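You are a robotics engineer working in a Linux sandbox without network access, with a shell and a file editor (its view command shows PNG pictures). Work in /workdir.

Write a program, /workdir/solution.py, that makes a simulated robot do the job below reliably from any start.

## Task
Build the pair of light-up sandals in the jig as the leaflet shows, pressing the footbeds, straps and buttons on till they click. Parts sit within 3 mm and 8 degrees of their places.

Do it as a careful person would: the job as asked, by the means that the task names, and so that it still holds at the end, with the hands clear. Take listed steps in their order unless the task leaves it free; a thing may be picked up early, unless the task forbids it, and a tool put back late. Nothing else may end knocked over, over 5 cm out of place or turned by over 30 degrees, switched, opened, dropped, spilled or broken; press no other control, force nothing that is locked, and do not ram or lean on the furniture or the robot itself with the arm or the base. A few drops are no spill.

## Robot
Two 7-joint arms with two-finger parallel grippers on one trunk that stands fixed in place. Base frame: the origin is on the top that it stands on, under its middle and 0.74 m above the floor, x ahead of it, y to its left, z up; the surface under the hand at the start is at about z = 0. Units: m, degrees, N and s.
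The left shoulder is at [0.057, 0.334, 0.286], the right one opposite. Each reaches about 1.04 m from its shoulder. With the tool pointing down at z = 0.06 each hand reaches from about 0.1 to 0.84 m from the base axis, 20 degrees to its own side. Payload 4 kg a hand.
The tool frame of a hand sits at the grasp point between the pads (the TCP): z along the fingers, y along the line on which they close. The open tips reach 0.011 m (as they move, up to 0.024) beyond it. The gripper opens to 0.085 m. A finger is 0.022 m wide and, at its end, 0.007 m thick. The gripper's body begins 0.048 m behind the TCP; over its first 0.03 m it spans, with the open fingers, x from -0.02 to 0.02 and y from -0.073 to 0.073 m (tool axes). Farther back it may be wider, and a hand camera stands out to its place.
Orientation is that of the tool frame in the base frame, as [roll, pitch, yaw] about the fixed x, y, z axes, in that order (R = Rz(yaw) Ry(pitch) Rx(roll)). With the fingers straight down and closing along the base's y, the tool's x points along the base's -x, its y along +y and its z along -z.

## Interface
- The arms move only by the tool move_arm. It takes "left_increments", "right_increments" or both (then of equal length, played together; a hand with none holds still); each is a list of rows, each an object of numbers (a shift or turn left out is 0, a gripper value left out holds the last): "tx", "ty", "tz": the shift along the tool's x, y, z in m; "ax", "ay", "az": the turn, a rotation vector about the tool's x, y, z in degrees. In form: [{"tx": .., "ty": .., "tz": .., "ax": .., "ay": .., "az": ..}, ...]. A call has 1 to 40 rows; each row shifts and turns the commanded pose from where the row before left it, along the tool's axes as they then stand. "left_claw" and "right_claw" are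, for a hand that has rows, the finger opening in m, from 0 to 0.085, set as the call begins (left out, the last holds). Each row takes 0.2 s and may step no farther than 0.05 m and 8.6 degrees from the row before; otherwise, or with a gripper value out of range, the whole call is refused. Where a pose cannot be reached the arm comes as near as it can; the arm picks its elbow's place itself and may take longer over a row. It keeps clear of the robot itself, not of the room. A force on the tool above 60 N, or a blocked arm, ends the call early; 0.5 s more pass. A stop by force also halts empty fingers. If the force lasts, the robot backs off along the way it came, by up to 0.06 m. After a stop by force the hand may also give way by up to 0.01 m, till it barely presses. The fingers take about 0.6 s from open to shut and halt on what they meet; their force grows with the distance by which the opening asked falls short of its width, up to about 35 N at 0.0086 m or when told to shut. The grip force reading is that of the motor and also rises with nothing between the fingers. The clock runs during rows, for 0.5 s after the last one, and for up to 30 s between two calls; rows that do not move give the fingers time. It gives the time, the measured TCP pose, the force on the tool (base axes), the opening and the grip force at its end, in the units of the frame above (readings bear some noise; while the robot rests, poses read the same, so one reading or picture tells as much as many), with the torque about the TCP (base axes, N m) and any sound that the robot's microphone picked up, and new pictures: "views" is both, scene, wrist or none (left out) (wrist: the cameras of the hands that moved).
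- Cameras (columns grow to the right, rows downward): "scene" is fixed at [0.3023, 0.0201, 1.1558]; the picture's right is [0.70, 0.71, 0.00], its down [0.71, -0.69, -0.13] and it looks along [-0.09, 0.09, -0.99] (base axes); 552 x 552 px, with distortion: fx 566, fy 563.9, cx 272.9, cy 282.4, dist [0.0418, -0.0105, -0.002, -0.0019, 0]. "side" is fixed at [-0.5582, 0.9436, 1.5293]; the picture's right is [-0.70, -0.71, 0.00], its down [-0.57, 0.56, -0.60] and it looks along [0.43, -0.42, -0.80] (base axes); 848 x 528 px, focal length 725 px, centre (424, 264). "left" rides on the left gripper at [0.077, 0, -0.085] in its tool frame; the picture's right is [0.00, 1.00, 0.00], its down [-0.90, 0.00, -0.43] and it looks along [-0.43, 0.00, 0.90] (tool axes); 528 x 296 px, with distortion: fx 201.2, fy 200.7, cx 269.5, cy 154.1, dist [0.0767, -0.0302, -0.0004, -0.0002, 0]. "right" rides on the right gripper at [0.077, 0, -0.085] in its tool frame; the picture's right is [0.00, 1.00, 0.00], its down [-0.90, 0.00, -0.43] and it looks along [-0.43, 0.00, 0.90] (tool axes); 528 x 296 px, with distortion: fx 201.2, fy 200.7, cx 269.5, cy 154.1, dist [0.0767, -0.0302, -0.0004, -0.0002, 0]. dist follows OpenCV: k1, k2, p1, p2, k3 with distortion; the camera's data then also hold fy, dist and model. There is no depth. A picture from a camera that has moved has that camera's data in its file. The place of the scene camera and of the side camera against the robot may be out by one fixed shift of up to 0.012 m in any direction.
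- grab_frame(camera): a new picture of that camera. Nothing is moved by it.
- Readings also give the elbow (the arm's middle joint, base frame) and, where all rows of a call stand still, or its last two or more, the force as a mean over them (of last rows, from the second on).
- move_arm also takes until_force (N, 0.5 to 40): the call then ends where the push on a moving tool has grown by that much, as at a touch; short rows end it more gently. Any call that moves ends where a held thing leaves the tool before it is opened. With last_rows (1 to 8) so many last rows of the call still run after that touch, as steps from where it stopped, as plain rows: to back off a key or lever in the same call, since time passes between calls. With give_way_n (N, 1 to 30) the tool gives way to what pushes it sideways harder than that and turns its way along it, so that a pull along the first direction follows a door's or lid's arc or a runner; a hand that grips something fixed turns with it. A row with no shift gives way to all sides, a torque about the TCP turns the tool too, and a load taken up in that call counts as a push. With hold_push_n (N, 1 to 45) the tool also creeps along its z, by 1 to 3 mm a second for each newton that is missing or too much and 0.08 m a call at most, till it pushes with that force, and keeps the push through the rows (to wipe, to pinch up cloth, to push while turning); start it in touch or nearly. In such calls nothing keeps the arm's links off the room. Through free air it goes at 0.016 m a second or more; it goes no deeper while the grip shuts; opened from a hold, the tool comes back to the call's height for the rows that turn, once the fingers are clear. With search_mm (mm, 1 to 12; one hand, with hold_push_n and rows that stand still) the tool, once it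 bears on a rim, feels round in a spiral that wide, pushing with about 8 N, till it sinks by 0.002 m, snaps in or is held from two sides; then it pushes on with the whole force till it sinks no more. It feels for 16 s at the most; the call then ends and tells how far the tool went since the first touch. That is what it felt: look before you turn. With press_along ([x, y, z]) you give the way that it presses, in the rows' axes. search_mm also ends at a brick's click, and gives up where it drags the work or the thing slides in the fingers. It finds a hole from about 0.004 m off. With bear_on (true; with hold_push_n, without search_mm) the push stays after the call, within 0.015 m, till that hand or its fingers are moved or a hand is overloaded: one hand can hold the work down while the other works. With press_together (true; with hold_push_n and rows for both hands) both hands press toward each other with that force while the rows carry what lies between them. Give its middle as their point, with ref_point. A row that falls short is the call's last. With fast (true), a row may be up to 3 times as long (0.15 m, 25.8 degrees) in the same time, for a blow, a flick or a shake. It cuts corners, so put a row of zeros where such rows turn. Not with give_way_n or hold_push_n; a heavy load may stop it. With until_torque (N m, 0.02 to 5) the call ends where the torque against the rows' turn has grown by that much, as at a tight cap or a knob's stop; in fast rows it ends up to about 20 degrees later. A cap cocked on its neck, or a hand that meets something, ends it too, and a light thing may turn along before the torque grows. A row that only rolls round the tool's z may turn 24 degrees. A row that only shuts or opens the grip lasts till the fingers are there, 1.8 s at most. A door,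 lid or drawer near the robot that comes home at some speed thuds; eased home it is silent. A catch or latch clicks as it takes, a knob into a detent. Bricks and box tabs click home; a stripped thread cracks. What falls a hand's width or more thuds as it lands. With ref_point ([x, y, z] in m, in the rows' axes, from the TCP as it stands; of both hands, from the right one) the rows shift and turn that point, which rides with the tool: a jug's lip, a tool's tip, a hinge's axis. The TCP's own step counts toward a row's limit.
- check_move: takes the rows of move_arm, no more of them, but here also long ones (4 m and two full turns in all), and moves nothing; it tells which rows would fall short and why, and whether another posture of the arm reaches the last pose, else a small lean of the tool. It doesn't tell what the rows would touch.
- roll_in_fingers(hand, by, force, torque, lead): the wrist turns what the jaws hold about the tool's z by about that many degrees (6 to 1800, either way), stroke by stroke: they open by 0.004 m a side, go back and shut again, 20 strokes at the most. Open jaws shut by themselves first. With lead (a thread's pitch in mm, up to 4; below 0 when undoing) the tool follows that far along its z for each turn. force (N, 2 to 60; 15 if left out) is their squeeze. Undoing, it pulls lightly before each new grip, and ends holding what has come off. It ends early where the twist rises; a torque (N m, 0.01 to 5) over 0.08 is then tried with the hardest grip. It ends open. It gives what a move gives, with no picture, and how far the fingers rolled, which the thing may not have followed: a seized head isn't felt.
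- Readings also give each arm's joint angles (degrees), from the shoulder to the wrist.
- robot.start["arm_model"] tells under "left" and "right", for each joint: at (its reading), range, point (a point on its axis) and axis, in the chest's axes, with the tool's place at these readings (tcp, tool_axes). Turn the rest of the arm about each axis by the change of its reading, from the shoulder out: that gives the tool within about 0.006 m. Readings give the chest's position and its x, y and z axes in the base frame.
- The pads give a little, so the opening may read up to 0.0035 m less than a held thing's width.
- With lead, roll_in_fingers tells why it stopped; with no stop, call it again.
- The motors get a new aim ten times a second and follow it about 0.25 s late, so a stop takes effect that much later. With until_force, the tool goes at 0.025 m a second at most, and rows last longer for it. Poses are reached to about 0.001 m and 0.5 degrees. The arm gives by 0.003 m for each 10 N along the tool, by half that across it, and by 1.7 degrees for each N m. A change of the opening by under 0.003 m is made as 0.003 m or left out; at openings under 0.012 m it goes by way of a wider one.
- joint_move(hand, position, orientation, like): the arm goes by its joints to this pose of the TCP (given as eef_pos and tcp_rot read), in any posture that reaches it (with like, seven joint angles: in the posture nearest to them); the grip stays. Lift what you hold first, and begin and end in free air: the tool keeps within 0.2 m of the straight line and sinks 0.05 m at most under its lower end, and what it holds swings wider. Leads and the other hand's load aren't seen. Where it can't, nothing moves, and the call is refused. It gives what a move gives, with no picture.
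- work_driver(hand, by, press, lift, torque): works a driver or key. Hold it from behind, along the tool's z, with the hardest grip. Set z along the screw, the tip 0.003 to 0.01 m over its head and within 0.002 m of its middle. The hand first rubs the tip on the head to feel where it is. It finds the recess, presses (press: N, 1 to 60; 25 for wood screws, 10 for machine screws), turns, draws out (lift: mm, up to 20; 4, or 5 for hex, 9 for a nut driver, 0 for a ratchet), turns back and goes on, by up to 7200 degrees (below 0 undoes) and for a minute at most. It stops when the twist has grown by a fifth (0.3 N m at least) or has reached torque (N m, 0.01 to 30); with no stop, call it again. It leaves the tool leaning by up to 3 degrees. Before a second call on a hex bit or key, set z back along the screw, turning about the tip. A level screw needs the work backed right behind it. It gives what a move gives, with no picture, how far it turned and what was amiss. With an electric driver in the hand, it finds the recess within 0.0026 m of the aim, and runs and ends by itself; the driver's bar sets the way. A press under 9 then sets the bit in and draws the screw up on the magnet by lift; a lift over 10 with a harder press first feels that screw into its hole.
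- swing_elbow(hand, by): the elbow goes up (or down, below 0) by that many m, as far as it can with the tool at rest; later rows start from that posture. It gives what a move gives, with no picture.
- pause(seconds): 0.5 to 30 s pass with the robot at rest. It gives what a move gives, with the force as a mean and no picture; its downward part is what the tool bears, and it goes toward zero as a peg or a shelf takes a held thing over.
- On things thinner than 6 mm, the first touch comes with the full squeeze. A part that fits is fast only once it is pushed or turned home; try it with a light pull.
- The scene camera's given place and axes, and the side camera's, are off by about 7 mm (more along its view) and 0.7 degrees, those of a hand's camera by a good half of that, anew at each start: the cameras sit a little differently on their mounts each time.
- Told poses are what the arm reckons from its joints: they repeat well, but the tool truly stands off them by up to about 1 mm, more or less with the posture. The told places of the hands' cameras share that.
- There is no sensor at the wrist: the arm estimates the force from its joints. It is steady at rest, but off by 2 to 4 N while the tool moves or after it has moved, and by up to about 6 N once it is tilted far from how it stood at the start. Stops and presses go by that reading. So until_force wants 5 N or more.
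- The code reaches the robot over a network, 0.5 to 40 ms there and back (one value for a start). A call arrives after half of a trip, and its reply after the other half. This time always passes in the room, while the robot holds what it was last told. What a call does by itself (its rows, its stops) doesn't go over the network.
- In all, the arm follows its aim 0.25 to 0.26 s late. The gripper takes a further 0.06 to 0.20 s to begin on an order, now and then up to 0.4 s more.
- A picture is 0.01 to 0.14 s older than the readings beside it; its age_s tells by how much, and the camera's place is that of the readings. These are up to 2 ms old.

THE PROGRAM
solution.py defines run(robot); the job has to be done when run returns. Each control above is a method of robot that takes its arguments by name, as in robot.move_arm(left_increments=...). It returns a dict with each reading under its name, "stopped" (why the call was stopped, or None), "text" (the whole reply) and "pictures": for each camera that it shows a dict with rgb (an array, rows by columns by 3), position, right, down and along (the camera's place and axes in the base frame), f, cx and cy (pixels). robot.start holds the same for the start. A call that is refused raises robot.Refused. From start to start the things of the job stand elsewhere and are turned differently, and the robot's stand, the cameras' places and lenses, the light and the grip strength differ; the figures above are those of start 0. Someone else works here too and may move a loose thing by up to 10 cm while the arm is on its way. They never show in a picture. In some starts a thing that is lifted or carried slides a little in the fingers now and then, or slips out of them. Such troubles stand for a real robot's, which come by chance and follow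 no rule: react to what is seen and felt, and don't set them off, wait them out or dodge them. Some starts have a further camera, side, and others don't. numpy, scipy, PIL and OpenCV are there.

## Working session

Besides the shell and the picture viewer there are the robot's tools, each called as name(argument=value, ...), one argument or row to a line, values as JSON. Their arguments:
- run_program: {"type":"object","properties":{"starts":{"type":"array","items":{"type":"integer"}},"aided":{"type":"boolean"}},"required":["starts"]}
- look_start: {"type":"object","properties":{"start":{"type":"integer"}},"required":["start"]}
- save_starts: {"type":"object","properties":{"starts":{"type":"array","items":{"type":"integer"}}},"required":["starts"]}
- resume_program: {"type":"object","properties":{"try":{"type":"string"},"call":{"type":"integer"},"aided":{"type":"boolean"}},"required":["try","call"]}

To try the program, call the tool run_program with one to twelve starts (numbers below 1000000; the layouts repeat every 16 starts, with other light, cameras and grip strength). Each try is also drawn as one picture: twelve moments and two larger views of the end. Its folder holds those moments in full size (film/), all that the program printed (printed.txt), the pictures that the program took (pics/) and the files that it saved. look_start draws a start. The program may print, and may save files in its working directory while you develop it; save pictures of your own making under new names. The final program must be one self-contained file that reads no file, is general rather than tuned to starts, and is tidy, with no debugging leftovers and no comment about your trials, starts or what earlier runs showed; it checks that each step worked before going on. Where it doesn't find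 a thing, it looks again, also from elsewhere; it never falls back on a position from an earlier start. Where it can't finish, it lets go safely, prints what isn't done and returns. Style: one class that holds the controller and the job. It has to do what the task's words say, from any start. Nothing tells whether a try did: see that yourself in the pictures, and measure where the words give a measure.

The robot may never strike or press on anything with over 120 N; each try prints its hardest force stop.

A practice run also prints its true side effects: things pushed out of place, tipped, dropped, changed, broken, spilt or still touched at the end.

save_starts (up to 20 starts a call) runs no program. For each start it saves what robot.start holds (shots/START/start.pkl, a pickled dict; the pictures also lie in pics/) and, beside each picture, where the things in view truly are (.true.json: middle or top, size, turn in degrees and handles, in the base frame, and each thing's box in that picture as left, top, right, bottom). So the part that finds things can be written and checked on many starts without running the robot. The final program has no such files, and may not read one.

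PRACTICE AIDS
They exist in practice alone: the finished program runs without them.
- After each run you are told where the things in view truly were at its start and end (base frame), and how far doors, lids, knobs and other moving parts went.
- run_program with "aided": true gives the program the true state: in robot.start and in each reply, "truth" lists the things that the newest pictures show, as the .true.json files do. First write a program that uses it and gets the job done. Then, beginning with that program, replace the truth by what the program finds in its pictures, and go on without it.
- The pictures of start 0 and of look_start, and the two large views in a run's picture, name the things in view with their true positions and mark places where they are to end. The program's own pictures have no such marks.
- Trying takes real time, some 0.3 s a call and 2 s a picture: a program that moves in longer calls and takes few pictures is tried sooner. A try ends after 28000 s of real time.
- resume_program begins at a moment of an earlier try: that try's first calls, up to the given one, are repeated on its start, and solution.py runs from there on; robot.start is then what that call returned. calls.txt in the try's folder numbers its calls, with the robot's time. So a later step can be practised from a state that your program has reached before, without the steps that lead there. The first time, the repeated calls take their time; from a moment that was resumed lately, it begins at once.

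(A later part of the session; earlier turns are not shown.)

```bash
cd /workdir && cat src/5_find.py
```

```text
    # ------------------------------------------------------------ finding the jig

    def spot_jig(self, view):
        """The jig's rough pose in this picture and its score: a dark plate with two light nests."""
        cell = 0.004
        xs, ys = np.arange(-0.1, 0.65, cell), np.arange(-0.6, 0.6, cell)
        grid = np.stack([*np.meshgrid(xs, ys), np.full((len(ys), len(xs)), JIG_TOP / 1000)], -1)
        rgb = cv2.remap(view["rgb"], self.project(view, grid).astype(np.float32), None, cv2.INTER_LINEAR)
        grey = rgb.max(2)
        seen = grey > 0
        if seen.mean() < 0.05:
            return 0.0, None
        dark = np.clip(3.6 - 5 * grey / np.median(grey[seen]), -1, 1) * seen
        best = 0.0, None
        for yaw in range(-102, -77, 3):
            def area(outline):
                corners = level(outline, 0) @ turn(Z, yaw).T / (1000 * cell) + 50
                return cv2.fillPoly(np.zeros((101, 101), np.float32), [np.int32(np.round(corners[:, :2]))], 1)

            plate, around = area(oblong(*np.multiply(JIG_HALF, 2))), area(oblong(*np.multiply(JIG_HALF, 2.3)))
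            nests = sum(area(sole_outline(side) + [x, 0]) for side, x in NEST_X.items())
            pattern = sum(weight * mask / mask.sum() for weight, mask in
                          ((0.5, plate - nests), (-0.3, nests), (-0.2, around - plate)))
            score = cv2.filter2D(dark, -1, pattern, borderType=cv2.BORDER_CONSTANT)
            row, column = np.unravel_index(score.argmax(), score.shape)
            if score.max() > best[0]:
                best = float(score.max()), frame([xs[column], ys[row], 0], yaw=yaw)
        return best

    def vantage(self, hands, target, distance, bearing, slant=0):
        """A picture of the target from a wrist camera that has a free sight of it, best at this bearing and lean."""
        paths, costs = [], []
        for hand in hands:
            if self.opening(hand) < 0.06 and self.clearance(hand, self.joints(hand)[None], OPEN, 0.05)[0] > 0.005:
                self.move(hand, claw=OPEN, rest=2)
        for yaw, lean, back in itertools.product(range(-180, 180, 30), (0, 15, -25), (0, 0.04)):
            tool = frame(rot=down(yaw, lean))
            sight = tool[:3, :3] @ turn(Y, -15) @ Z
            if (self.room_gap(target - np.outer(np.arange(0.03, distance + back, 0.02), sight)) > 0).all():
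                tool[:3, 3] = target - (distance + back) * sight - (tool @ CAMERA)[:3, 3]
                paths.append([tool])
                costs.append(abs(lean - slant) / 40 + abs(wrap(yaw - bearing)) / 30 + 40 * back)
        reached = paths and self.reach(hands, paths, np.array(costs), TRAVEL_FLOOR - 0.02)
        return self.look(reached[0]) if reached else None

    def find_jig(self, views):
        for attempt in range(5):
            score, pose = best_of([self.spot_jig(view) for view in views])
            self.jig = frame([0.22, 0, 0], yaw=-90) if pose is None else pose
            self.leaflet = self.jig @ frame(0.11 * Y)
            if score > 0.4:
                return
            view = self.vantage(["left"], np.array([0.15, 0.15 * (-1) ** attempt, 0]), 0.5, 45 * attempt)
            views = [self.look("scene")] + [view] * (view is not None)
        raise RuntimeError("the jig isn't to be seen")

    def learn_mount(self, hand, views):
        """How well these views of the jig and the fingers can be matched, how the camera then sits, and the jig."""
        def scene(delta):
            cameras = [view["tool"] @ mount @ nudge(delta[:6]) for view in views]
            return [(view, camera, *thing) for view, camera in zip(views, cameras) for thing in
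                    ((*view["hiders"][0], []), (self.jig_model, jig @ nudge(delta[6:]), view["hiders"]))]

        jigs = np.array([self.fit(view, self.jig_model, self.spot_jig(view)[1], (10, 10, 10, 0.7, 0.7, 4),
                                  (8, 8, 5, 3, 2))[0] for view in views])
        jig = frame(jigs[:, :3, 3].mean(0) * [1, 1, 0], yaw=np.median([heading(jig) for jig in jigs]))
        slopes = np.vstack([np.c_[-view["camera"][:3, :3], X, Y] for view in views])
        shifts = np.linalg.lstsq(slopes, (jigs - jig)[:, :3, 3].ravel(), rcond=0.01)[0]
        mount, jig = self.mount[hand] @ frame(shifts[:3]), frame([*shifts[3:], 0]) @ jig
        sigma = np.array([0.003] * 3 + [0.012] * 3 + [0.01, 0.01, 0.002, 1e-6, 1e-6, 0.1])
        delta, quality = max((self.adjust(scene, sigma, radii) for radii in ((5, 4, 3, 2), (9, 7, 5, 3, 2))),
                             key=lambda result: result[1])
        return quality, mount @ nudge(delta[:6]), jig @ nudge(delta[6:])

    def spot_leaflet(self, views):
        """The score and pose of the leaflet's stand by its print in these views; the origin is under its front edge."""
        sheet, shades, results = leaflet_print(), [], []
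        for view in views:
            free = ~self.silhouette(view, view["hiders"], 15) if view["hiders"] else np.ones(view["rgb"].shape[:2])
            shades.append(np.float32(np.dstack([np.log(cv2.blur(view["rgb"].mean(2), (3, 3)) + 10) * free, free])))
        plane = 0.005 * np.stack([*np.meshgrid(np.arange(-58, 68), np.arange(60)), np.zeros((60, 126))], -1)
        for ahead, yaw in itertools.product(np.arange(0.11, 0.3, 0.004), range(-14, 15, 2)):
            pose, ink, count = self.jig @ frame([0, ahead, 0], yaw=yaw), 0, 0.1
            points = carry(pose @ frame(rot=turn(X, LEAFLET_TILT)), plane)
            for view, shade in zip(views, shades):
                flat = cv2.remap(shade, np.float32(self.project(view, points)), None, cv2.INTER_LINEAR)
                around = cv2.blur(flat, (19, 17))
                ink += (around[..., 0] / (around[..., 1] + 1e-4) * flat[..., 1] - flat[..., 0]).clip(-0.4, 0.4)
                count += flat[..., 1]
            scores = cv2.matchTemplate(ink / np.sqrt(count), sheet, cv2.TM_CCOEFF_NORMED)[0]
            results.append((scores.max(), pose @ frame((0.005 * scores.argmax() - 0.08) * X)))
        return best_of(results)

    def find_leaflet(self, views):
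        """Place the leaflet by these views, or else by new ones; gives the views that it took."""
        for bearing in (0, 90, -90, 0):
            score, pose = self.spot_leaflet(views)
            if score > 0.33:
                self.leaflet = pose
                return views
            view = self.vantage(SIDES, carry(self.jig, np.array([0.02, 0.15, 0.29])), 0.2, bearing)
            views = views + [view] * (view is not None)
        raise RuntimeError("the leaflet isn't to be seen")

    def calibrate(self, hand):
        """Learn how the hand's camera sits from pictures of the jig, and give those pictures."""
        views = []
        for bearings, least in (((0, 100, -100), 0.78), ((50, -50, 180), 0.6)):
            views += [view for bearing in bearings if (view := self.vantage([hand], self.jig[:3, 3], 0.25, bearing))
                      and self.spot_jig(view)[0] > 0.3]
            quality, mount, jig = self.learn_mount(hand, views) if len(views) > 1 else (0, None, None)
            if quality > least:
                self.mount[hand], self.jig = mount, jig
                return [dict(view, camera=view["tool"] @ mount) for view in views]
        raise RuntimeError(f"the {hand} hand's camera doesn't make out the jig")

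    # ------------------------------------------------------------ finding the parts

    @staticmethod
    def coloured(view, family):
        """Where the picture has the colours of this family, and the tint of each spot."""
        low, high, least, _ = FAMILIES[family]
        hue, saturation, value = np.moveaxis(cv2.cvtColor(view["rgb"], cv2.COLOR_RGB2HSV), 2, 0)
        saturation = saturation * value / (value + 15)
        tint = np.dstack([np.cos(np.radians(hue)), np.sin(np.radians(hue)), 0 * hue])
        tint *= np.clip((saturation - 0.1) / 0.4, 0, 1)[..., None]
        return ((hue - low) % 360 < (high - low) % 360) & (saturation > least), tint

    @staticmethod
    def darkness(view, covered):
        """From 0 to 1: how much darker than the ground around it each grey spot is."""
        grey = view["rgb"].max(2)
        plain = (np.ptp(view["rgb"], axis=2) < 0.15 * grey + 8) & ~covered
        bench = np.float32(plain & (grey > 0.6 * np.median(np.append(grey[~covered], 0))))
        around = cv2.blur(grey * bench, (61, 61)) / (cv2.blur(bench, (61, 61)) + 1e-3)
        return np.clip(0.5 + 4 * (0.62 - grey / (around + 1)), 0, 1) * plain

    def patches(self, view, mask, covered):
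        """The mask's patches that lie whole on the bench; those close together count as one."""
        _, ids, _, middles = cv2.connectedComponentsWithStats(cv2.dilate(np.uint8(mask), np.ones((5, 5))))
        ids, edge = ids * mask, np.pad(covered[1:-1, 1:-1], 1, constant_values=True)
        eye, groups, areas = view["camera"][:3, 3], [], np.bincount(ids.ravel())
        for i in sorted(range(1, len(areas)), key=lambda i: -areas[i]):
            place = self.on_level(view, middles[i], 0.01)
            across, ahead, _ = carry(inv(self.jig), place)
            if areas[i] > 3 and abs(across) < 0.65 and -0.38 < ahead < 0.35 and length(place - eye) < 0.55:
                near = [members for first, members in groups if length(first - place) < 0.016]
                near[0].append(i) if near else groups.append((place, [i]))
        for place, members in groups:
            patch = np.isin(ids, members)
            if not (patch & edge).any() and self.room_gap(np.linspace(place, eye, 20)).min() > -0.015:
                yield patch

    @staticmethod
    def cut_out(view, tint, patch, weight=1.0):
        """A window around the patch, with the tints in it and how much each of its spots counts."""
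        left, top, width, height = cv2.boundingRect(np.uint8(patch))
        pad = max(width, height) // 3 + 4
        window = (left - pad, top - pad, width + 2 * pad, height + 2 * pad)
        image = np.dstack([tint * cv2.dilate(np.uint8(patch), np.ones((3, 3)))[..., None], np.ones(patch.shape) * weight])
        image = cv2.blur(cv2.warpAffine(np.float32(image), np.c_[np.eye(2), -np.array(window[:2])], window[2:]), (2, 2))
        return dict(view=view, window=window, seen=image[..., :3], weight=image[..., 3:])

    def lay_over(self, cut, model, pose, centred=False):
        """How well the model's colours cover those in the cut-out; if centred, it is first shifted onto them."""
        view, window, seen = cut["view"], cut["window"], cut["seen"]
        labels = self.draw(view, [(model, pose)], window, int(np.clip(200 // max(window[2:]), 1, 4)))
        drawn = cv2.blur(cv2.resize(TINTS[labels], window[2:], interpolation=cv2.INTER_AREA), (3, 3))
        if length(drawn * cut["weight"]).sum() < 1:
            return 0.0, pose
        if centred:
            ours, theirs = (middle_of(length(image)) + window[:2] for image in (drawn * cut["weight"], seen))
            drawn = cv2.warpAffine(drawn, np.c_[np.eye(2), theirs - ours], window[2:])
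            z = carry(pose, model["dots"].mean(0))[2]
            pose = frame(np.subtract(*self.on_level(view, np.array([theirs, ours]), z))) @ pose
        drawn *= cut["weight"]
        return 1 - 1.5 * length(drawn - seen).sum() / (length(drawn) + length(seen)).sum(), pose

    def recognise(self, view, kinds, tint, patch):
        """(score, kind, pose) for each of these kinds that may be what makes the patch."""
        cut, extent = self.cut_out(view, tint, patch), cv2.boundingRect(np.uint8(patch))[2:]
        for kind in kinds:
            model, turns, guesses, tried = kind["model"], kind["period"] > 30, [], np.zeros(0)
            place = self.on_level(view, middle_of(np.float32(patch)), model["dots"][:, 2].mean()) * [1, 1, 0]
            for yaw in range(0, kind["period"], 12) if turns else [0]:
                pose = frame(place, yaw=yaw) @ frame(-model["dots"].mean(0) * [1, 1, 0])
                size = np.ptp(self.project(view, carry(pose, model["dots"][::3])), axis=0)
                if (abs(size - extent) < 0.3 * size.max() + 3).all():
                    guesses.append(self.lay_over(cut, model, pose, centred=True))
            for overlap, pose in sorted(guesses, key=lambda guess: -guess[0]):
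                if overlap > 0.15 and len(tried) < 3 and (abs(wrap(heading(pose) - tried, kind["period"])) > 20).all():
                    tried = np.append(tried, heading(pose))
                    pose, quality = self.fit(view, model, pose, (5, 5, 0, 0, 0, 15 * turns), (4, 3, 2))
                    yield (2 * self.lay_over(cut, model, pose)[0] + quality) / 3, kind, pose

    def recognise_outsole(self, view, kinds, patch):
        """(score, kind, pose) for each outsole whose round pocket may be this patch."""
        place = self.on_level(view, middle_of(np.float32(patch)), 0.01) * [1, 1, 0]
        scale = view["focal"][0] / length(place - view["camera"][:3, 3])
        if not 0.012 < math.sqrt(patch.sum()) / scale < 0.045:
            return
        spots = np.array([(x, y, BED_FLOOR) for y in (-20, -11, -2, -50, -62) for x in (-18, 0, 18)]) / 1000
        guesses = []
        for yaw in range(0, 360, 4):
            pose = frame(place, yaw=yaw) @ frame([0, -0.0415, 0])
            at = np.float32(self.project(view, carry(pose, spots))).reshape(-1, 3, 2)
            grey = cv2.remap(view["rgb"], at, None, cv2.INTER_LINEAR).min(2)
            guesses.append(((grey[:, ::2].min(1) - grey[:, 1]).mean() / (grey.mean() + 20), pose))
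        contrast, pose = best_of(guesses)
        for kind in kinds if contrast > 0.3 else []:
            fitted, quality = self.fit(view, kind["model"], pose, (5, 5, 0, 0, 0, 8), (6, 4, 3, 2))
            yield quality, kind, fitted

    def silhouette(self, view, things, grow):
        return cv2.dilate(np.uint8(self.draw(view, things) > 0), np.ones((grow, grow))) > 0

    def open_bench(self, view):
        """Where the picture looks onto the bench, rather than the leaflet, a column or the room."""
        spots = np.stack(np.meshgrid(*(np.arange(1.5, size, 4) for size in view["rgb"].shape[1::-1])), -1)
        places = self.on_level(view, spots, 0.008)
        across, ahead, _ = np.moveaxis(carry(inv(self.jig), places), -1, 0)
        clear = (self.room_gap(places) > -0.008) & (across > -0.6) & (-0.35 < ahead) & (ahead < 0.285)
        return cv2.resize(np.float32(clear), view["rgb"].shape[1::-1]) > 0.5

    def detect(self, view):
        """The loose parts that this picture shows."""
        covered, parts = self.silhouette(view, view["hiders"], 7), []
        known = covered | self.silhouette(view, [(self.jig_model["plate"], self.jig), *self.bodies(self.built())], 3)
        for family, (*_, enough) in FAMILIES.items():
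            kinds = [kind for kind in self.kinds.values() if kind["family"] == family]
            mask, tint = self.coloured(view, family)
            mask &= covered | ~known
            if family == "dark":
                things = self.bodies([part for part in parts + self.loose if part["kind"]["family"] != family])
                dark = self.darkness(view, known | self.silhouette(view, things + view["hiders"], 3))
                mask, tint = dark > 0.5, dark[..., None] * Z
            for patch in self.patches(view, mask, covered):
                results = list(self.recognise_outsole(view, kinds, patch) if family == "brown"
                               else self.recognise(view, kinds, tint, patch))
                if results and best_of(results)[0] > enough:
                    score, kind, pose = best_of(results)
                    worth = score - length((pose - view["camera"])[:3, 3]) - 0.5 * (family == "dark")
                    parts.append(dict(kind=kind, pose=pose, worth=worth))
        return parts

    # ------------------------------------------------------------ keeping stock

    @staticmethod
    def bodies(parts):
        return [(part["kind"]["model"], part["pose"]) for part in parts]

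    def built(self):
        return [part for sandal in self.sandals.values() for part in sandal.values()]

    @staticmethod
    def overlap(a, b):
        """Whether the middle of one part lies on the other."""
        dots = [np.float32(carry(part["pose"], part["kind"]["model"]["dots"][::4])[:, :2]) for part in (a, b)]
        return length((a["pose"] - b["pose"])[:2, 3]) < 0.12 and any(
            cv2.pointPolygonTest(cv2.convexHull(p), q.mean(0).tolist(), True) > -0.008 for p, q in (dots, dots[::-1]))

    def take_stock(self, view):
        """Merge the parts in this picture into the list of loose ones, mark that piece of bench as seen, and give them.

        While a part is known to have fallen, nothing new is taken at first sight: it may lie any way up."""
        parts = self.detect(view)
        for part in parts:
            olds = [old for old in self.loose if self.overlap(old, part)]
            known = any(old["kind"] is part["kind"] for old in olds)
            if all(part["worth"] > old["worth"] - 0.1 for old in olds) and (known or not self.fallen):
                self.loose = [old for old in self.loose if not self.overlap(old, part)] + [part]
        cells, eye = carry(self.jig, self.cells), view["camera"][:3, 3]
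        free = ~self.silhouette(view, view["hiders"] + self.bodies(self.built()), 25)
        odd = np.max([self.likeness(view["rgb"], paint) for paint in PAINTS if paint != "brown"], axis=0) > 0.7
        odd &= free & self.open_bench(view) & ~self.silhouette(view, view["hiders"] + self.bodies(self.loose), 7)
        odd = self.sample(view, cv2.dilate(cv2.erode(np.uint8(odd), np.ones((3, 3))), np.ones((21, 21))), cells)
        free = self.sample(view, np.pad(free[15:-15, 15:-15], 15), cells)
        near = np.clip((0.5 - length(cells - eye)) / 0.2, 0, 1)
        near *= self.room_gap(np.linspace(cells + 0.01 * Z, eye, 12)).min(0) > 0
        self.unseen = np.maximum(self.unseen * (1 - 0.9 * free * near), 3 * odd * near * self.interest)
        return parts

    def forget(self, part):
        self.loose = [other for other in self.loose if other is not part]

    def lose(self, place, fallen=False):
        """The part being worked on is somewhere around this place."""
        self.last_place = place * [1, 1, 0]
        self.fallen |= fallen
        around = np.exp(-(length(carry(self.jig, self.cells) - self.last_place) / 0.15) ** 2)
        self.unseen, self.interest = self.unseen + 2 * around, np.maximum(self.interest, around)

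    def search(self):
        """Look at the piece of bench that is least known, the nearer to the last place the better; gives the view."""
        cells = carry(self.jig, self.cells)
        self.unseen *= self.room_gap(cells) > 0
        near = np.exp(-(length(cells[:, None] - cells) / 0.09) ** 2)
        best = (near @ self.unseen * (self.unseen > 0) * np.exp(-length(cells - self.last_place) / 0.5)).argmax()
        self.unseen *= 1 - 0.5 * near[best]
        self.interest *= 1 - 0.7 * near[best]
        view = self.vantage(SIDES, cells[best], 0.29, self.random.uniform(-180, 180))
        if view is not None:
            self.take_stock(view)
        return view

    def stock(self, kind):
        """The likeliest loose parts of this kind, as many as are still needed, and whether that is all of them."""
        count = sum(name == kind["name"] for _, name in self.todo())
        parts = sorted((part for part in self.loose if part["kind"] is kind), key=lambda part: -part["worth"])
        return parts[:count], len(parts) >= count

    def survey(self):
        """Look over the bench till all the parts have been seen."""
        self.last_place = self.jig[:3, 3]
        for _ in range(24):
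            if self.unseen.max() < 1.5 and all(self.stock(kind)[1] for kind in self.kinds.values()):
                break
            view = self.search()
            self.last_place = self.last_place if view is None else view["camera"][:3, 3] * [1, 1, 0]

    def find(self, kind):
        """The loose part of this kind that is nearest to the last place; None if there is none."""
        studied = []
        for attempt in range(30):
            if self.stock(kind)[1] and not self.fallen:
                break
            view = self.search()
            if view is not None and (self.fallen or attempt > 2 and not self.stock(kind)[1]):
                clues = [clue for clue in self.clues(view, kind) if sum(length(clue - old) < 0.03 for old in studied) < 2]
                if clues:
                    studied.append(clues[0])
                    self.study(kind, clues[0])
        self.fallen = False
        return min(self.stock(kind)[0], key=lambda part: length(part["pose"][:3, 3] - self.last_place), default=None)

    # ------------------------------------------------------------ finding a part that lies any way up

    def traces(self, view, kind):
        """The tints in the picture that a stray part of this kind would explain, and how much each spot counts."""
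        parts = self.loose + self.built()
        alike = [(part["kind"]["colours"], part["pose"]) for part in parts if part["kind"]["family"] == kind["family"]]
        clear = self.open_bench(view) & ~self.silhouette(view, view["hiders"] + alike, 7)
        behind = self.silhouette(view, view["hiders"] + self.bodies(parts), 3)
        mask, tint = self.coloured(view, kind["family"])
        if kind["family"] == "dark":
            plate = np.uint8(self.silhouette(view, [(self.jig_model["plate"], self.jig)], 1) & ~behind)
            grounds = [clear & (cv2.erode(ground, np.ones((5, 5))) > 0) for ground in (plate, 1 - plate)]
            dark, clear = sum(self.darkness(view, ~ground) for ground in grounds), grounds[0] | grounds[1]
            mask, tint = cv2.morphologyEx(np.uint8(dark > 0.5), cv2.MORPH_OPEN, np.ones((4, 4))) > 0, dark[..., None] * Z
        mask &= clear
        return tint * mask[..., None], np.where(behind & ~mask, 0.4, 1) * clear

    def clues(self, view, kind):
        """Places at which this picture shows traces of a stray part of this kind, the likeliest first."""
        strength, eye, found = length(self.traces(view, kind)[0]), view["camera"][:3, 3], []
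        if kind["paints"]:
            strength *= np.max([self.likeness(view["rgb"], paint) for paint in kind["paints"]], axis=0)
        count, ids = cv2.connectedComponents(cv2.dilate(np.uint8(strength > 0.3), np.ones((7, 7))))
        for i in range(1, count):
            place = self.on_level(view, middle_of(np.float32(strength * (ids == i))), 0.012)
            area = strength[ids == i].sum() * (length(place - eye) / view["focal"][0]) ** 2
            if area > 3e-5 and length(place - eye) < 0.45:
                found.append((min(area, 3e-4) * math.exp(-length(place - self.last_place) / 0.15), place))
        return [place for _, place in sorted(found, key=lambda clue: -clue[0])]

    def guess_poses(self, kind, cuts, centre):
        """Poses at which the part's colours cover those in the cut-outs: the best for each of several ways up."""
        def overlap(pose, centred=False):
            return np.mean([self.lay_over(cut, kind["colours"], pose @ origin, centred)[0] for cut in cuts])

        def sighted(pose):
            places = [self.lay_over(cut, kind["colours"], pose @ origin, True)[1] @ inv(origin)[:, 3] for cut in cuts]
            sights = [unit((place - cut["view"]["camera"][:, 3])[:3]) for place, cut in zip(places, cuts)]
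            across = [1.001 * np.eye(3) - np.outer(sight, sight) for sight in sights]
            return frame(np.linalg.solve(sum(across), sum(a @ place[:3] for a, place in zip(across, places))), pose[:3, :3])

        origin, guesses = frame(-kind["colours"]["dots"].mean(0)), []
        for up in itertools.product((0, 1, -1), repeat=3):
            if any(up) and math.degrees(math.atan2(up[1], up[0])) % 360 < kind["period"]:
                rot = Rotation.align_vectors([Z], [up])[0].as_matrix()
                poses = [frame(centre, turn(Z, yaw) @ rot) for yaw in range(0, 360, 20)]
                guesses.append(best_of([(overlap(pose, True) + 0.03 * (up == (0, 0, 1)), pose) for pose in poses]))
        for _, pose in sorted(guesses, key=lambda guess: -guess[0])[:6]:
            score, pose = best_of([(overlap(start), start) for start in (pose, sighted(pose))])
            for size in (2, 2, 1, 1, 1, 0.5, 0.5):
                for step in np.diag(np.repeat([0.002, 0.1], 3)) * size:
                    for moved in (pose @ nudge(step), pose @ nudge(-step)):
                        score, pose = best_of([(score, pose), (overlap(moved), moved)])
            yield pose @ origin

    def cut_around(self, kind, views, place):
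        """The middle of the traces that these pictures show near this place, and cut-outs of those traces."""
        size, traces, cuts = length(kind["model"]["dots"] - kind["middle"]).max(), [], []
        grid, votes = place * [1, 1, 0] + 0.003 * np.mgrid[-16:17, -16:17, 1:24].reshape(3, -1).T, 0
        for view in views:
            traces.append((*self.traces(view, kind), view["focal"][0] / length(place - view["camera"][:3, 3])))
            votes += np.sqrt(self.sample(view, cv2.GaussianBlur(length(traces[-1][0]), None, traces[-1][2] * size / 2), grid))
        for view, (tint, weight, scale) in zip(views, traces):
            around = np.stack(np.meshgrid(*map(np.arange, weight.shape[::-1])), -1) - self.project(view, grid[votes.argmax()])
            patch = (length(tint) > 0) & (length(around) < scale * (1.5 * size + 0.005))
            if length(tint)[patch].sum() > 20:
                cuts.append(self.cut_out(view, tint, patch, weight))
        return grid[votes.argmax()], cuts

    def hole_darkness(self, views, pose):
        """How much darker than its rim the middle of a button's underside looks, if it lies in this pose."""
        points = carry(pose, level(np.vstack([circle(0.001, 8), circle(0.0054, 8)]), 0))
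        shades = [np.median(self.sample(view, view["rgb"].max(2), points).reshape(2, -1), axis=1) for view in views
                  if unit(pose[:3, 3] - view["camera"][:3, 3]) @ pose[:3, 2] > 0.3]
        return max((1 - hole / (rim + 1) for hole, rim in shades), default=0.35)

    def fit_freely(self, kind, cuts, guess, others, tilt):
        """The score and the pose at which the part meets all these cut-outs, if it may tilt by about this many radians."""
        def scene(delta):
            pose = pivot @ nudge(delta) @ inv(pivot) @ guess
            return [(cut["view"], cut["view"]["camera"], kind["model"], pose, others + cut["view"]["hiders"]) for cut in cuts]

        pivot = frame(middle(kind, guess))
        delta, quality = self.adjust(scene, np.array([0.003, 0.003, 0.003, tilt, tilt, 0.1]), (6, 4, 3, 2))
        pose = scene(delta)[0][3]
        return (2 * np.mean([self.lay_over(cut, kind["colours"], pose)[0] for cut in cuts]) + quality) / 3, pose

    def locate(self, kind, views, place, guesses):
        """The score and the pose of a stray part of this kind, from pictures of it from several sides."""
        def doubt(pose):
            return max(twin[2, :3] @ self.doubted for twin in twins(kind, pose)) > 0.9

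        def buried(pose):
            return sum((depth_in(part["kind"], carry(inv(part["pose"]) @ pose, kind["corners"])) > 0.001).mean()
                       for part in near if part["kind"]["family"] == "teal")

        (centre, cuts), results = self.cut_around(kind, views, place), [(0.0, None)]
        near = [part for part in self.loose + self.built() if length(part["pose"][:3, 3] - centre) < 0.15]
        for guess in [*guesses, *self.guess_poses(kind, cuts, centre)] if len(cuts) > 1 else []:
            free = self.fit_freely(kind, cuts, guess, self.bodies(near), 0.1)
            lying = self.fit_freely(kind, cuts, toppled(kind, free[1]), self.bodies(near), 1e-6)
            for (score, pose), bonus in ((free, 0), (lying, 0.04)):
                if "stud" in kind:
                    pose = max(pose, overturned(kind, pose), key=lambda p: self.hole_darkness(views, p) - 0.2 * doubt(p))
                if "reversible" in kind and pose[2, 2] < 0:
                    pose = overturned(kind, pose)
                results.append((score + bonus + 0.01 * pose[2, 2] - 0.06 * doubt(pose) - buried(pose), pose))
        return best_of(results)

    def study(self, kind, place):
        """Look at this place from three sides and from above, and take a part of this kind into stock however it lies."""
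        bearing, distance = self.random.uniform(0, 120), 0.18 + 0.4 * np.ptp(kind["model"]["dots"])
        views = [view for way, slant in ((0, -25), (60, 15), (120, -25), (240, -25))
                 if (view := self.vantage(SIDES, place, distance, bearing + way, slant))]
        guesses = [part["pose"] for view in views for part in self.take_stock(view) if part["kind"] is kind]
        score, pose = self.locate(kind, views, place, guesses) if len(views) > 1 else (0.0, None)
        if score > 0.36:
            pose = raised(pose, -carry(pose, kind["model"]["dots"])[:, 2].min(initial=0))
            centre = middle(kind, pose)
            if pose[2, 2] > 0.98 and centre[2] < kind["middle"][2] + 0.004:
                pose = frame(centre * [1, 1, 0], yaw=heading(pose)) @ frame(-kind["middle"] * [1, 1, 0])
            part = dict(kind=kind, pose=pose, worth=1.0 if on_bench(pose) else 2.0)
            self.loose = [part, *(old for old in self.loose if not self.overlap(old, part)
                                  or old["kind"] is not kind and on_bench(old["pose"]))]
            self.last_place, self.fallen, self.doubted = centre * [1, 1, 0], False, 0 * Z
```

```bash
cd /workdir && cat src/4_vision.py; cat dev.py st.py
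```

```text
    # ------------------------------------------------------------ pictures

    @staticmethod
    def told_camera(picture):
        axes = np.array([picture[key] for key in ("right", "down", "along")], float).T
        return frame(picture["position"], Rotation.from_matrix(axes).as_matrix())

    def as_view(self, name, picture):
        rgb = picture["rgb"].astype(np.float32)
        flat = rgb[:int(len(rgb) * 0.6):3, ::3].reshape(-1, 3)
        grey = flat[(np.ptp(flat, axis=1) < 0.25 * flat.max(1)) & (flat.min(1) > 50) & (flat.max(1) < 235)]
        cast = np.median(grey / grey.mean(1, keepdims=True), axis=0) if len(grey) > 500 else np.ones(3)
        view = dict(name=name, rgb=(rgb / cast).astype(np.float32), hiders=[], camera=self.told_camera(picture),
                    focal=np.array([picture["f"], picture.get("fy", picture["f"])]),
                    centre=np.array([picture["cx"], picture["cy"]]), dist=np.array(picture.get("dist", [0.0] * 5)))
        if name in SIDES:
            tool = self.tool(name)
            view.update(tool=tool, camera=tool @ self.mount[name], hiders=[(finger_shape(self.opening(name)), tool)])
            if self.held and self.held["hand"] == name:
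                view["hiders"].append((self.held["model"], tool @ self.held["grip"]))
        return view

    def look(self, camera):
        return self.as_view(camera, self.robot.grab_frame(camera=camera)["pictures"][camera])

    @staticmethod
    def pixels(view, points):
        """Picture coordinates of points given in the camera's frame."""
        x, y = np.moveaxis(points[..., :2] / np.maximum(points[..., 2:], 1e-3), -1, 0)
        k1, k2, p1, p2, _ = view["dist"]
        r2 = np.minimum(x * x + y * y, 2.5)
        gain = 1 + k1 * r2 + k2 * r2 ** 2
        u = x * gain + 2 * p1 * x * y + p2 * (r2 + 2 * x * x)
        v = y * gain + p1 * (r2 + 2 * y * y) + 2 * p2 * x * y
        return np.stack([u, v], -1) * view["focal"] + view["centre"]

    def project(self, view, points):
        return self.pixels(view, carry(inv(view["camera"]), points))

    def on_level(self, view, spots, z):
        """The points at height z that these spots of the picture show."""
        rays = np.zeros((*spots.shape[:-1], 3)) + Z
        for _ in range(8):
            rays[..., :2] += (spots - self.pixels(view, rays)) / view["focal"]
        rays, eye = rays @ view["camera"][:3, :3].T, view["camera"][:3, 3]
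        return eye + rays * (z - eye[2]) / np.minimum(rays[..., 2:], -0.05)

    def sample(self, view, image, points):
        """What the image, which goes with this view, has at these points of the room."""
        return cv2.remap(np.float32(image), np.float32(self.project(view, points))[None], None, cv2.INTER_NEAREST)[0]

    @staticmethod
    def likeness(rgb, paint):
        """From 0 to 1: how well each colour fits the paint."""
        hue, span, least = PAINTS[paint]
        hsv = cv2.cvtColor(rgb.reshape(-1, 1, 3), cv2.COLOR_RGB2HSV).reshape(rgb.shape)
        saturation = hsv[..., 1] * hsv[..., 2] / (hsv[..., 2] + 15)
        return (np.clip(0.5 + (span - abs(wrap(hsv[..., 0] - hue))) / 6, 0, 1)
                * np.clip(0.5 + (saturation - least) / 0.25, 0, 1))

    @staticmethod
    def facing(quads):
        normal = np.cross(quads[:, 2] - quads[:, 0], quads[:, 3] - quads[:, 1])
        return (normal * quads.mean(1)).sum(1) < -1e-14

    def draw(self, view, things, window=None, zoom=1):
        """Label picture of (model, pose) pairs; window is (left, top, width, height)."""
        left, top, width, height = window or (0, 0, *view["rgb"].shape[1::-1])
        canvas = np.zeros((height * zoom, width * zoom), np.uint8)
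        quads = np.concatenate([carry(inv(view["camera"]) @ pose, model["quads"]) for model, pose in things])
        labels = np.concatenate([model["labels"] for model, _ in things])
        shown = np.flatnonzero(self.facing(quads) & (quads[..., 2].min(1) > 0.005))
        corners = (self.pixels(view, quads).clip(-3000, 3000) - [left - 0.5, top - 0.5]) * zoom - 0.5
        corners = np.round(corners * 16).astype(np.int32)
        for i in shown[np.argsort(-length(quads[shown].mean(1)))]:
            cv2.fillConvexPoly(canvas, corners[i], int(labels[i]), shift=4)
        return canvas

    # ------------------------------------------------------------ fitting models to edges

    @staticmethod
    def first_hit(quads, labels, rays):
        """Label and depth of the nearest face along each ray; all in the camera's frame, rays at unit depth."""
        corners = np.concatenate([quads[:, [0, 1, 2]], quads[:, [0, 2, 3]]])
        solid = abs(np.linalg.det(corners)) > 1e-13
        if not solid.any():
            return np.zeros(len(rays), int), np.full(len(rays), np.inf)
        inverse = inv(corners[solid]).astype(np.float32)
        a, b, c = (rays.astype(np.float32) @ inverse[:, :, k].T for k in range(3))
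        nearness = (a + b + c) * ((a >= 0) & (b >= 0) & (c >= 0))
        nearest, most = nearness.argmax(1), nearness.max(1)
        return np.where(most > 0, np.tile(labels, 2)[solid][nearest], 0), 1 / np.maximum(most, 1e-6)

    def outline(self, view, model, pose, others):
        """Points on the edges that the model shows, their directions, and the labels on their two sides.

        The poses of the model and of the others, which may hide it, are in the camera's frame."""
        quads, labels = carry(pose, model["quads"]), model["labels"]
        front = self.facing(quads)
        drawn = (front & (labels != HIDDEN))[:, None] & (~front[model["twins"]]
                                                         | (labels[model["twins"]] < labels[:, None]))
        lines = np.stack([model["quads"], np.roll(model["quads"], -1, 1)], 2)[drawn]
        lines, solid_count = np.concatenate([lines, model["rims"]]), len(lines)
        ends = carry(pose, lines)
        spans = length(np.diff(self.pixels(view, ends), axis=1)[:, 0]) * (ends[..., 2].min(1) > 0.02)
        marks = np.r_[0, np.cumsum(np.minimum(spans, 400))]
        stations = np.arange(0.7, marks[-1], max(1.5, marks[-1] / 450))
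        which = np.searchsorted(marks, stations) - 1
        share = ((stations - marks[which]) / np.diff(marks)[which])[:, None]
        points = lines[which, 0] * (1 - share) + lines[which, 1] * share
        along = unit(lines[which, 1] - lines[which, 0])
        seen, ahead = carry(pose, points), carry(pose, points + 1e-4 * along)
        rays = seen / seen[:, 2:]
        across = np.cross(unit(ahead / ahead[:, 2:] - rays), Z) / view["focal"][0]
        quads, labels = [quads[front]], [labels[front]]
        for other, other_pose in others:
            faces = carry(other_pose, other["quads"])
            quads.append(faces[self.facing(faces)])
            labels.append(np.full(len(quads[-1]), HIDDEN))
        probes = np.concatenate([rays + k * across for k in (0.03, -0.03, 1.6, -1.6)])
        hit, depth = (v.reshape(4, -1) for v in self.first_hit(np.concatenate(quads), np.concatenate(labels), probes))
        is_rim, covered = which >= solid_count, depth < seen[:, 2] - 0.0007
        keep = ~covered[:2].any(0) & ~(covered & (hit == HIDDEN)).any(0)
        hit[hit == HIDDEN] = 0
        keep &= np.where(is_rim, ~covered.any(0), (hit[0] != hit[1]) & (hit[0] == hit[2]) & (hit[1] == hit[3]))
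        at = self.pixels(view, seen)
        keep &= ((at > 3) & (at < np.array(view["rgb"].shape[1::-1]) - 4)).all(1)
        sides = np.where(is_rim, [[LABELS.index("dark")], [0]], hit[:2]).T
        return points[keep], along[keep], sides[keep]

    def match(self, view, model, pose, others, radius):
        """Find the model's edges in the picture, at most radius pixels from where this pose puts them."""
        points, along, sides = self.outline(view, model, pose, others)
        at = self.pixels(view, carry(pose, points))
        tangent = unit(self.pixels(view, carry(pose, points + 1e-4 * along)) - at)
        normal = np.c_[-tangent[:, 1], tangent[:, 0]]
        if not len(points):
            return points, at, normal, 0
        steps = np.arange(-radius - 2, radius + 2.1, 0.5)
        spots = (at[:, None] + steps[:, None] * normal[:, None]).astype(np.float32)
        profile = sum(cv2.remap(view["rgb"], spots + np.float32(k * tangent[:, None]), None, cv2.INTER_CUBIC,
                                borderMode=cv2.BORDER_REPLICATE) for k in (-0.7, 0, 0.7)).clip(0) / 3
        grey = profile.mean(2)
        shade, tint = np.log(grey + 12), profile - grey[..., None]
        sharpness, chroma = abs(grey[:, 2:] - grey[:, :-2]), length(tint[:, 2:] - tint[:, :-2])
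        strength = np.zeros_like(grey[:, 4:-4])
        for code in set(sides.ravel()) - {0}:
            for side, sign in ((0, 1), (1, -1)):
                rows = sides[:, side] == code
                if LABELS[code] not in PAINTS:
                    rows &= sides.max(1) < HIDDEN
                    rise = shade[rows, 5:-3] - shade[rows, 3:-5]
                    strength[rows] = rise * sign * (5 if LABELS[code] == "dark" else -5)
                elif rows.any():
                    fit = self.likeness(profile[rows], LABELS[code])
                    step = np.clip(sign * (fit[:, 1:-7] - fit[:, 7:-1]), 0, 1)
                    strength[rows] = np.maximum(strength[rows], step * chroma[rows, 3:-3] / 25)
                    sharpness[rows] = chroma[rows]
        peaks = np.where(sharpness[:, 3:-3] >= np.maximum(sharpness[:, 2:-4], sharpness[:, 4:-2]), strength, 0)
        best = (np.sqrt(peaks.clip(0)) * np.exp(-0.5 * (steps[4:-4] / radius) ** 2)).argmax(1)
        rows = np.arange(len(best))
        before, peak, after = (sharpness[rows, best + k] for k in (2, 3, 4))
        offset = steps[best + 4] + 0.25 * (after - before) / np.maximum(2 * peak - before - after, 1e-6)
        found = peaks[rows, best] > 0.25
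        return points[found], (at + offset[:, None] * normal)[found], normal[found], len(points)

    def adjust(self, scene, sigma, radii):
        """Parameters at which the scene's edges meet those in the pictures, and the share of its edges that do.

        scene(parameters) lists (view, camera, model, pose, others); sigma is how far each parameter may stray."""
        delta = np.zeros(len(sigma))
        for radius in radii:
            matches = [self.match(view, model, inv(camera) @ pose, [(m, inv(camera) @ p) for m, p in others], radius)
                       for view, camera, model, pose, others in scene(delta)]
            count = sum(len(points) for points, *_ in matches)
            if count < 6:
                return delta, 0.0

            def misses(d):
                return np.concatenate([
                    ((self.pixels(view, carry(inv(camera) @ pose, points)) - at) * normal).sum(1)
                    for (view, camera, _, pose, _), (points, at, normal, _) in zip(scene(d), matches)])

            now, change = misses(delta), np.zeros(len(sigma))
            slopes = np.stack([(misses(delta + 1e-5 * axis) - now) / 1e-5 for axis in np.eye(len(sigma))], 1)
            for scale in (0.6, 0.4, 0.25, 0.18, 0.18, 0.18):
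                weight = 500 * len(matches) / max(count, 40) / (1 + ((now + slopes @ change) / (scale * radius)) ** 2)
                change = -np.linalg.solve((slopes.T * weight) @ slopes + np.diag(sigma ** -2),
                                          (slopes.T * weight) @ now + delta / sigma ** 2)
            delta = delta + change
        return delta, (abs(misses(delta)) < 0.7).sum() / sum(expected for *_, expected in matches)

    def fit(self, view, model, pose, spread, radii=(5, 3, 2), pivot=None, others=()):
        """Pose at which the model meets the picture, and how well it does.

        spread is how far it may shift (mm) and turn (degrees), along and about the axes of the pivot."""
        pivot = frame(pose[:3, 3]) if pivot is None else pivot
        rest, others = inv(pivot) @ pose, [*others, *(hider for hider in view["hiders"] if hider[0] is not model)]
        sigma = np.r_[np.array(spread[:3]) / 1000, np.radians(spread[3:])] + 1e-7
        delta, quality = self.adjust(lambda d: [(view, view["camera"], model, pivot @ nudge(d) @ rest, others)],
                                     sigma, radii)
        return pivot @ nudge(delta) @ rest, quality

"""Recording wrapper and replay robot (development only)."""
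import pickle, sys, traceback, numpy as np
np.set_printoptions(precision=2,suppress=True,linewidth=220)
class Recorder:
    def __init__(s,robot,start=None):
        s._r=robot; s.start=start or robot.start; s.Refused=robot.Refused; s._f=open('log.pkl','wb'); pickle.dump(('start',{},start or robot.start),s._f); s.n=0
    def __getattr__(s,name):
        def call(**kw):
            s.n+=1
            try: out=getattr(s._r,name)(**kw)
            except s.Refused as e:
                pickle.dump((name,kw,str(e)),s._f); s._f.flush(); s.refusals=s.__dict__.get('refusals',0)+1; raise
            pickle.dump((name,kw,out),s._f); s._f.flush(); return out
        return call
def records(path):
    out=[]
    with open(path,'rb') as f:
        while True:
            try: out.append(pickle.load(f))
            except (EOFError,pickle.UnpicklingError): return out
            if isinstance(out[-1],tuple) and out[-1][0]=='offset': out+=[('skip',{},'')]*(out.pop()[2])
class End(BaseException): pass
class Replay:
    class Refused(Exception): pass
        s.log=records(path); s.start=s.log[0][2]; s.n=0
    def __getattr__(s,name):
        def call(**kw):
            s.n+=1
            if s.n>=len(s.log) or s.log[s.n][0]!=name: raise End(f'call {s.n}: {name}')
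            out=s.log[s.n][2]
            if isinstance(out,str): raise s.Refused(out)
            return out
        return call
import types, cv2
def views(path,mounts=None):
    """Cobbler and {call number: view} of a recorded run."""
    import main
    L=records(path); c=main.Cobbler(types.SimpleNamespace(start=L[0][2],Refused=KeyError)); V={}
    if mounts: c.mount.update(mounts)
    for i,(n,kw,out) in enumerate(L):
        if isinstance(out,str): continue
        if 'left_eef_pos' in out: c.reading=out
        if n=='grab_frame': V[i]=c.as_view(kw['camera'],out['pictures'][kw['camera']])
    return c,V,L
def overlay(c,v,things,centre=None,half=(264,148),scale=2,others=(),cam=None,colors=[(0,255,0),(255,0,255),(255,255,0),(0,255,255)]):
    from main import inv,carry
    cam=v['camera'] if cam is None else cam
    ctr=np.array([264,148.]) if centre is None else c.pixels(v,carry(inv(cam),np.array(centre,float))); half=np.broadcast_to(half,2)
    M=np.array([[scale,0,(half[0]-ctr[0])*scale],[0,scale,(half[1]-ctr[1])*scale]])
    im=cv2.warpAffine(v['rgb'],M,(int(2*half[0]*scale),int(2*half[1]*scale)),flags=cv2.INTER_CUBIC).clip(0,255).astype(np.uint8)
    for k,(m,P) in enumerate(things):
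        p=c.outline(v,m,inv(cam)@P,[(a,inv(cam)@b) for a,b in others if a is not m])[0]; at=c.pixels(v,carry(inv(cam)@P,p))
        for a in at@M[:,:2].T+M[:,2]: cv2.circle(im,tuple(np.round(a*16).astype(int).tolist()),12,colors[k%len(colors)],-1,cv2.LINE_AA,4)
    return im

def traced(base):
    """Subclass that writes what it does into out.txt and its fits into fits.pkl."""
    import main, time
    from main import twist, inv, heading, length
    class T(base):
        patience=10
        def __init__(s,robot):
            s.out=open('out.txt','w'); s.fits=open('fits.pkl','wb'); s.t0=time.time(); s.depth=0; s.ctx=[]
            base.__init__(s,robot)
        def w(s,*a):
            print(f"{s.robot.n:4d} {s.reading['time']:6.1f} r{time.time()-s.t0:4.0f}",'  '*len(s.ctx),*a,file=s.out,flush=True)
        def note(s,*a):
            s.w('NOTE',*a)
            base.note(s,f'#{s.robot.n}',*[str(x)[:130] for x in a]); s.notes=getattr(s,'notes',0)+1
            if s.notes>s.patience: raise End()
        def fit(s,view,model,pose,spread,*a,**k):
            P,q=base.fit(s,view,model,pose,spread,*a,**k)
            who=sys._getframe(1).f_code.co_name
            if not who.startswith('recognise'):
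                d=twist(inv(pose)@P); s.w('fit',who,'q%.2f'%q,'d',d[:3]*1e3,np.degrees(d[3:]),'at',P[:3,3]*1e3,'%.1f'%heading(P))
                pickle.dump(dict(n=s.robot.n,who=who,view={k_:v for k_,v in view.items() if k_!='rgb'},model=model,before=pose,pose=P,q=q,others=k.get('others',())),s.fits); s.fits.flush()
            return P,q
        def play(s,hand,poses,claw=None,**how):
            try: return base.play(s,hand,poses,claw,**how)
            finally:
                r=s.reading; who=[f.name for f in traceback.extract_stack()[-4:-1] if f.name not in('move','play')][-1]
                extra={k:v for k,v in r.items() if not k.startswith(('left','right','chest')) and k not in('text','time','pictures','truth') and v}
                s.w(who,hand[0],'z%.1f'%(s.tool(hand)[2,3]*1e3),'err',(s.tool(hand)-s.aim[hand])[:3,3]*1e3,'F',r[hand+'_contact_force'],'w%.1f'%(r[hand+'_gripper_width']*1e3),'g',r[hand+'_finger_force'],extra or '')
        def look(s,camera):
            v=base.look(s,camera); v['n']=s.robot.n; return v
        def locate(s,kind,views,place,guesses):
            st=state_of(s); score,P=base.locate(s,kind,views,place,guesses)
            pickle.dump(dict(st=st,kind=kind['name'],views=[v['n'] for v in views],place=place,guesses=guesses,score=score,pose=P),open(f'study_{s.robot.n}.pkl','wb'))
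            s.w('STUDY',[v['n'] for v in views],(place*1e3).round(),'%.2f'%score,*([] if P is None else [(main.middle(kind,P)*1e3).round(),'up',P[2,:3].round(2),'yaw %.0f'%heading(P)]))
            return score,P
        def approach(s,side,part):
            st=state_of(s,part)
            try: return base.approach(s,side,part)
            except RuntimeError:
                pickle.dump(dict(st=st,side=side),open(f'approach_{s.robot.n}.pkl','wb')); raise
    def wrapm(name,show):
        def f(s,*a,**k):
            s.w('>',name,show(s,*a)); s.ctx.append(name)
            try: return getattr(super(T,s),name)(*a,**k)
            finally: s.ctx.pop()
        setattr(T,name,f)
    def snap(s,side,kind):
        pickle.dump(state_of(s),open(f'state_{s.robot.n}.pkl','wb'))
        return f"==== {side} {kind['name']}"
    wrapm('install',snap)
    wrapm('pick',lambda s,side,p:f"{p['pose'][:2,3]*1e3} {heading(p['pose']):.0f} worth {p['worth']:.2f}")
    wrapm('place',lambda s,*a:'')
    wrapm('set_aside',lambda s,*a:'')
    wrapm('press_from_above',lambda s,*a:'')
    wrapm('search',lambda s,*a:'')
    wrapm('enter',lambda s,h,k,home:f"home z {home[2,3]*1e3:.1f}")
    wrapm('travel',lambda s,h,t,q:f"{h} {t[:3,3]*1e3} yaw {heading(t):.0f} lean {np.degrees(np.arccos(-t[2,2].clip(-1,1))):.0f}")
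    return T

STATE='reading aim resting mount jig leaflet unseen active straddle arms random last_place interest'.split()
def state_of(s,part=None):
    import copy
    pack=lambda p:dict(p,kind=p['kind']['name'],**({'this':True} if p is part else {}))
    st={k:getattr(s,k) for k in STATE+['fallen','doubted','shunned']}; st.update(loose=[pack(p) for p in s.loose],sandals={a:{n:pack(p) for n,p in d.items()} for a,d in s.sandals.items()})
    st['reading']={k:v for k,v in st['reading'].items() if k!='pictures'}
    return copy.deepcopy(st)
def resumed(cls,robot,run,n):
    """cls in the state that it had at call n of that run."""
    import glob
    d=rundir(run); r=Recorder(robot,pickle.load(open(d+'/log.pkl','rb'))[2]); r.n=n
    pickle.dump(('offset',{},n),r._f)
    c=cls(r); st=pickle.load(open(f'{d}/state_{n}.pkl','rb')); un=lambda p:dict(p,kind=c.kinds[p['kind']])
    c.__dict__.update(st); c.loose=[un(p) for p in c.loose]; c.sandals={a:{k:un(p) for k,p in x.items()} for a,x in c.sandals.items()}
    c.prepare=lambda:True
    return c

def go(c):
    import time
    t=time.time()
    try: c.build()
    except End: print('gave up')
    print('refusals',c.robot.__dict__.get('refusals',0),'real %.0f'%(time.time()-t))

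def rundir(key):
    import glob
    a,_,b=key.partition('_')
    return glob.glob(f'/workdir/runs/{int(a):03d}_start{b or "*"}')[0]

def offline(run,n,cls=None):
    """A Cobbler in the state of call n of that run, without a robot."""
    import main
    d=rundir(run); start=pickle.load(open(d+'/log.pkl','rb'))[2]
    c=(cls or main.Cobbler)(types.SimpleNamespace(start=start,Refused=KeyError)); st=n if isinstance(n,dict) else pickle.load(open(f'{d}/state_{n}.pkl','rb')); un=lambda p:dict(p,kind=c.kinds[p['kind']])
    arms=c.arms; c.__dict__.update(st); c.arms=arms; c.loose=[un(p) for p in c.loose]; c.sandals={a:{k:un(p) for k,p in x.items()} for a,x in c.sandals.items()}
    return c

def replay(run,n,cls=None):
    """A Cobbler in the state of call n of that run, with a robot that repeats the run's replies from there."""
    c=offline(run,n,cls); r=Replay(rundir(run)+'/log.pkl'); r.n=n; c.robot=r; c.troubles=(RuntimeError,r.Refused)
    return c
"""st.py run n [to] [name=regex] : story of the install that begins at call n"""
import sys,re,dev,main,numpy as np
d=dev.rundir(sys.argv[1]); a=int(sys.argv[2]); o=dict(x.split('=') for x in sys.argv[3:] if '=' in x); b=[int(x) for x in sys.argv[3:] if '=' not in x]; b=b[0] if b else None
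ev=[]; name=None; started=False
for l in open(d+'/out.txt'):
    n=int(l[:4]); t=re.sub(r'\s+',' ',l[18:]).replace('[ ','[').replace(' ]',']').strip()
    if '====' in t and n<=a and not (started and n>a): name=t.split('==== ')[1].split(' ',1)[1]; ev=[]; started=n==a
    elif '====' in t and (b is None or n>b): b=b or n; break
    if n<a or (b and n>b): continue
    if re.search(o.get('show','NOTE|DROP|> pick|> place|set_aside|STUDY|> search|fit|> enter|press_from_above$'),t) or ' grasp ' in l or 'stopped' in t or 'heard' in t:
        t=re.sub(r'err \[.*?\] F \[.*?\] ','',t); t=re.sub(r'(\d+\.\d)\d+',r'\1',t) if 'fit' not in t else re.sub(r'(q\d\.\d\d).*? at',r'\1 at',t); t=t.replace('stopped in row','row').replace("{'stopped': ",'').replace('the force on the tool changed by as much as was asked','force')
        t=re.sub(r'NOTE .*?sandal: ','NOTE ',t)
        if ev and (t.startswith('> search') and ev[-1][1].startswith('> search')): ev[-1]=(ev[-1][0],ev[-1][1]+'+')
        elif ev and t.startswith('grasp') and ev[-1][1].startswith('grasp'): ev[-1]=(n,t[:100])
        else: ev.append((n,t[:100]))
L=dev.records(d+'/log.pkl'); seen=[]; last=None; pat=o.get('name',name.replace('left ','').replace('right ',''))
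for i,(nm,kw,out) in enumerate(L[:(b or len(L))+1]):
    if isinstance(out,str): continue
    if 'left_eef_pos' in out: last=out
    for t in out.get('truth') or []:
        if re.search(pat,str(t.get('name'))):
            c=np.array(t['centre'])*1e3; near=min(np.linalg.norm(np.array(last[h+'_eef_pos'])*1e3-c) if last[h+'_finger_force']>1 else 999 for h in('left','right'))
            key=np.r_[c,t['yaw']/3,t['tilt']/3]
            if (near<70 and 'all' not in o) or any(abs(key-k).max()<2.5 for k in seen): continue
            seen.append(key)
            if i>=a: ev.append((i+0.5,f"      TRUE {t['name']} {c.round().astype(int)} yaw {t['yaw']:.0f} tilt {t['tilt']}"))
print(name)
for n,t in sorted(ev,key=lambda e:e[0])[:int(o.get('max',70))]: print(int(n),t)
```

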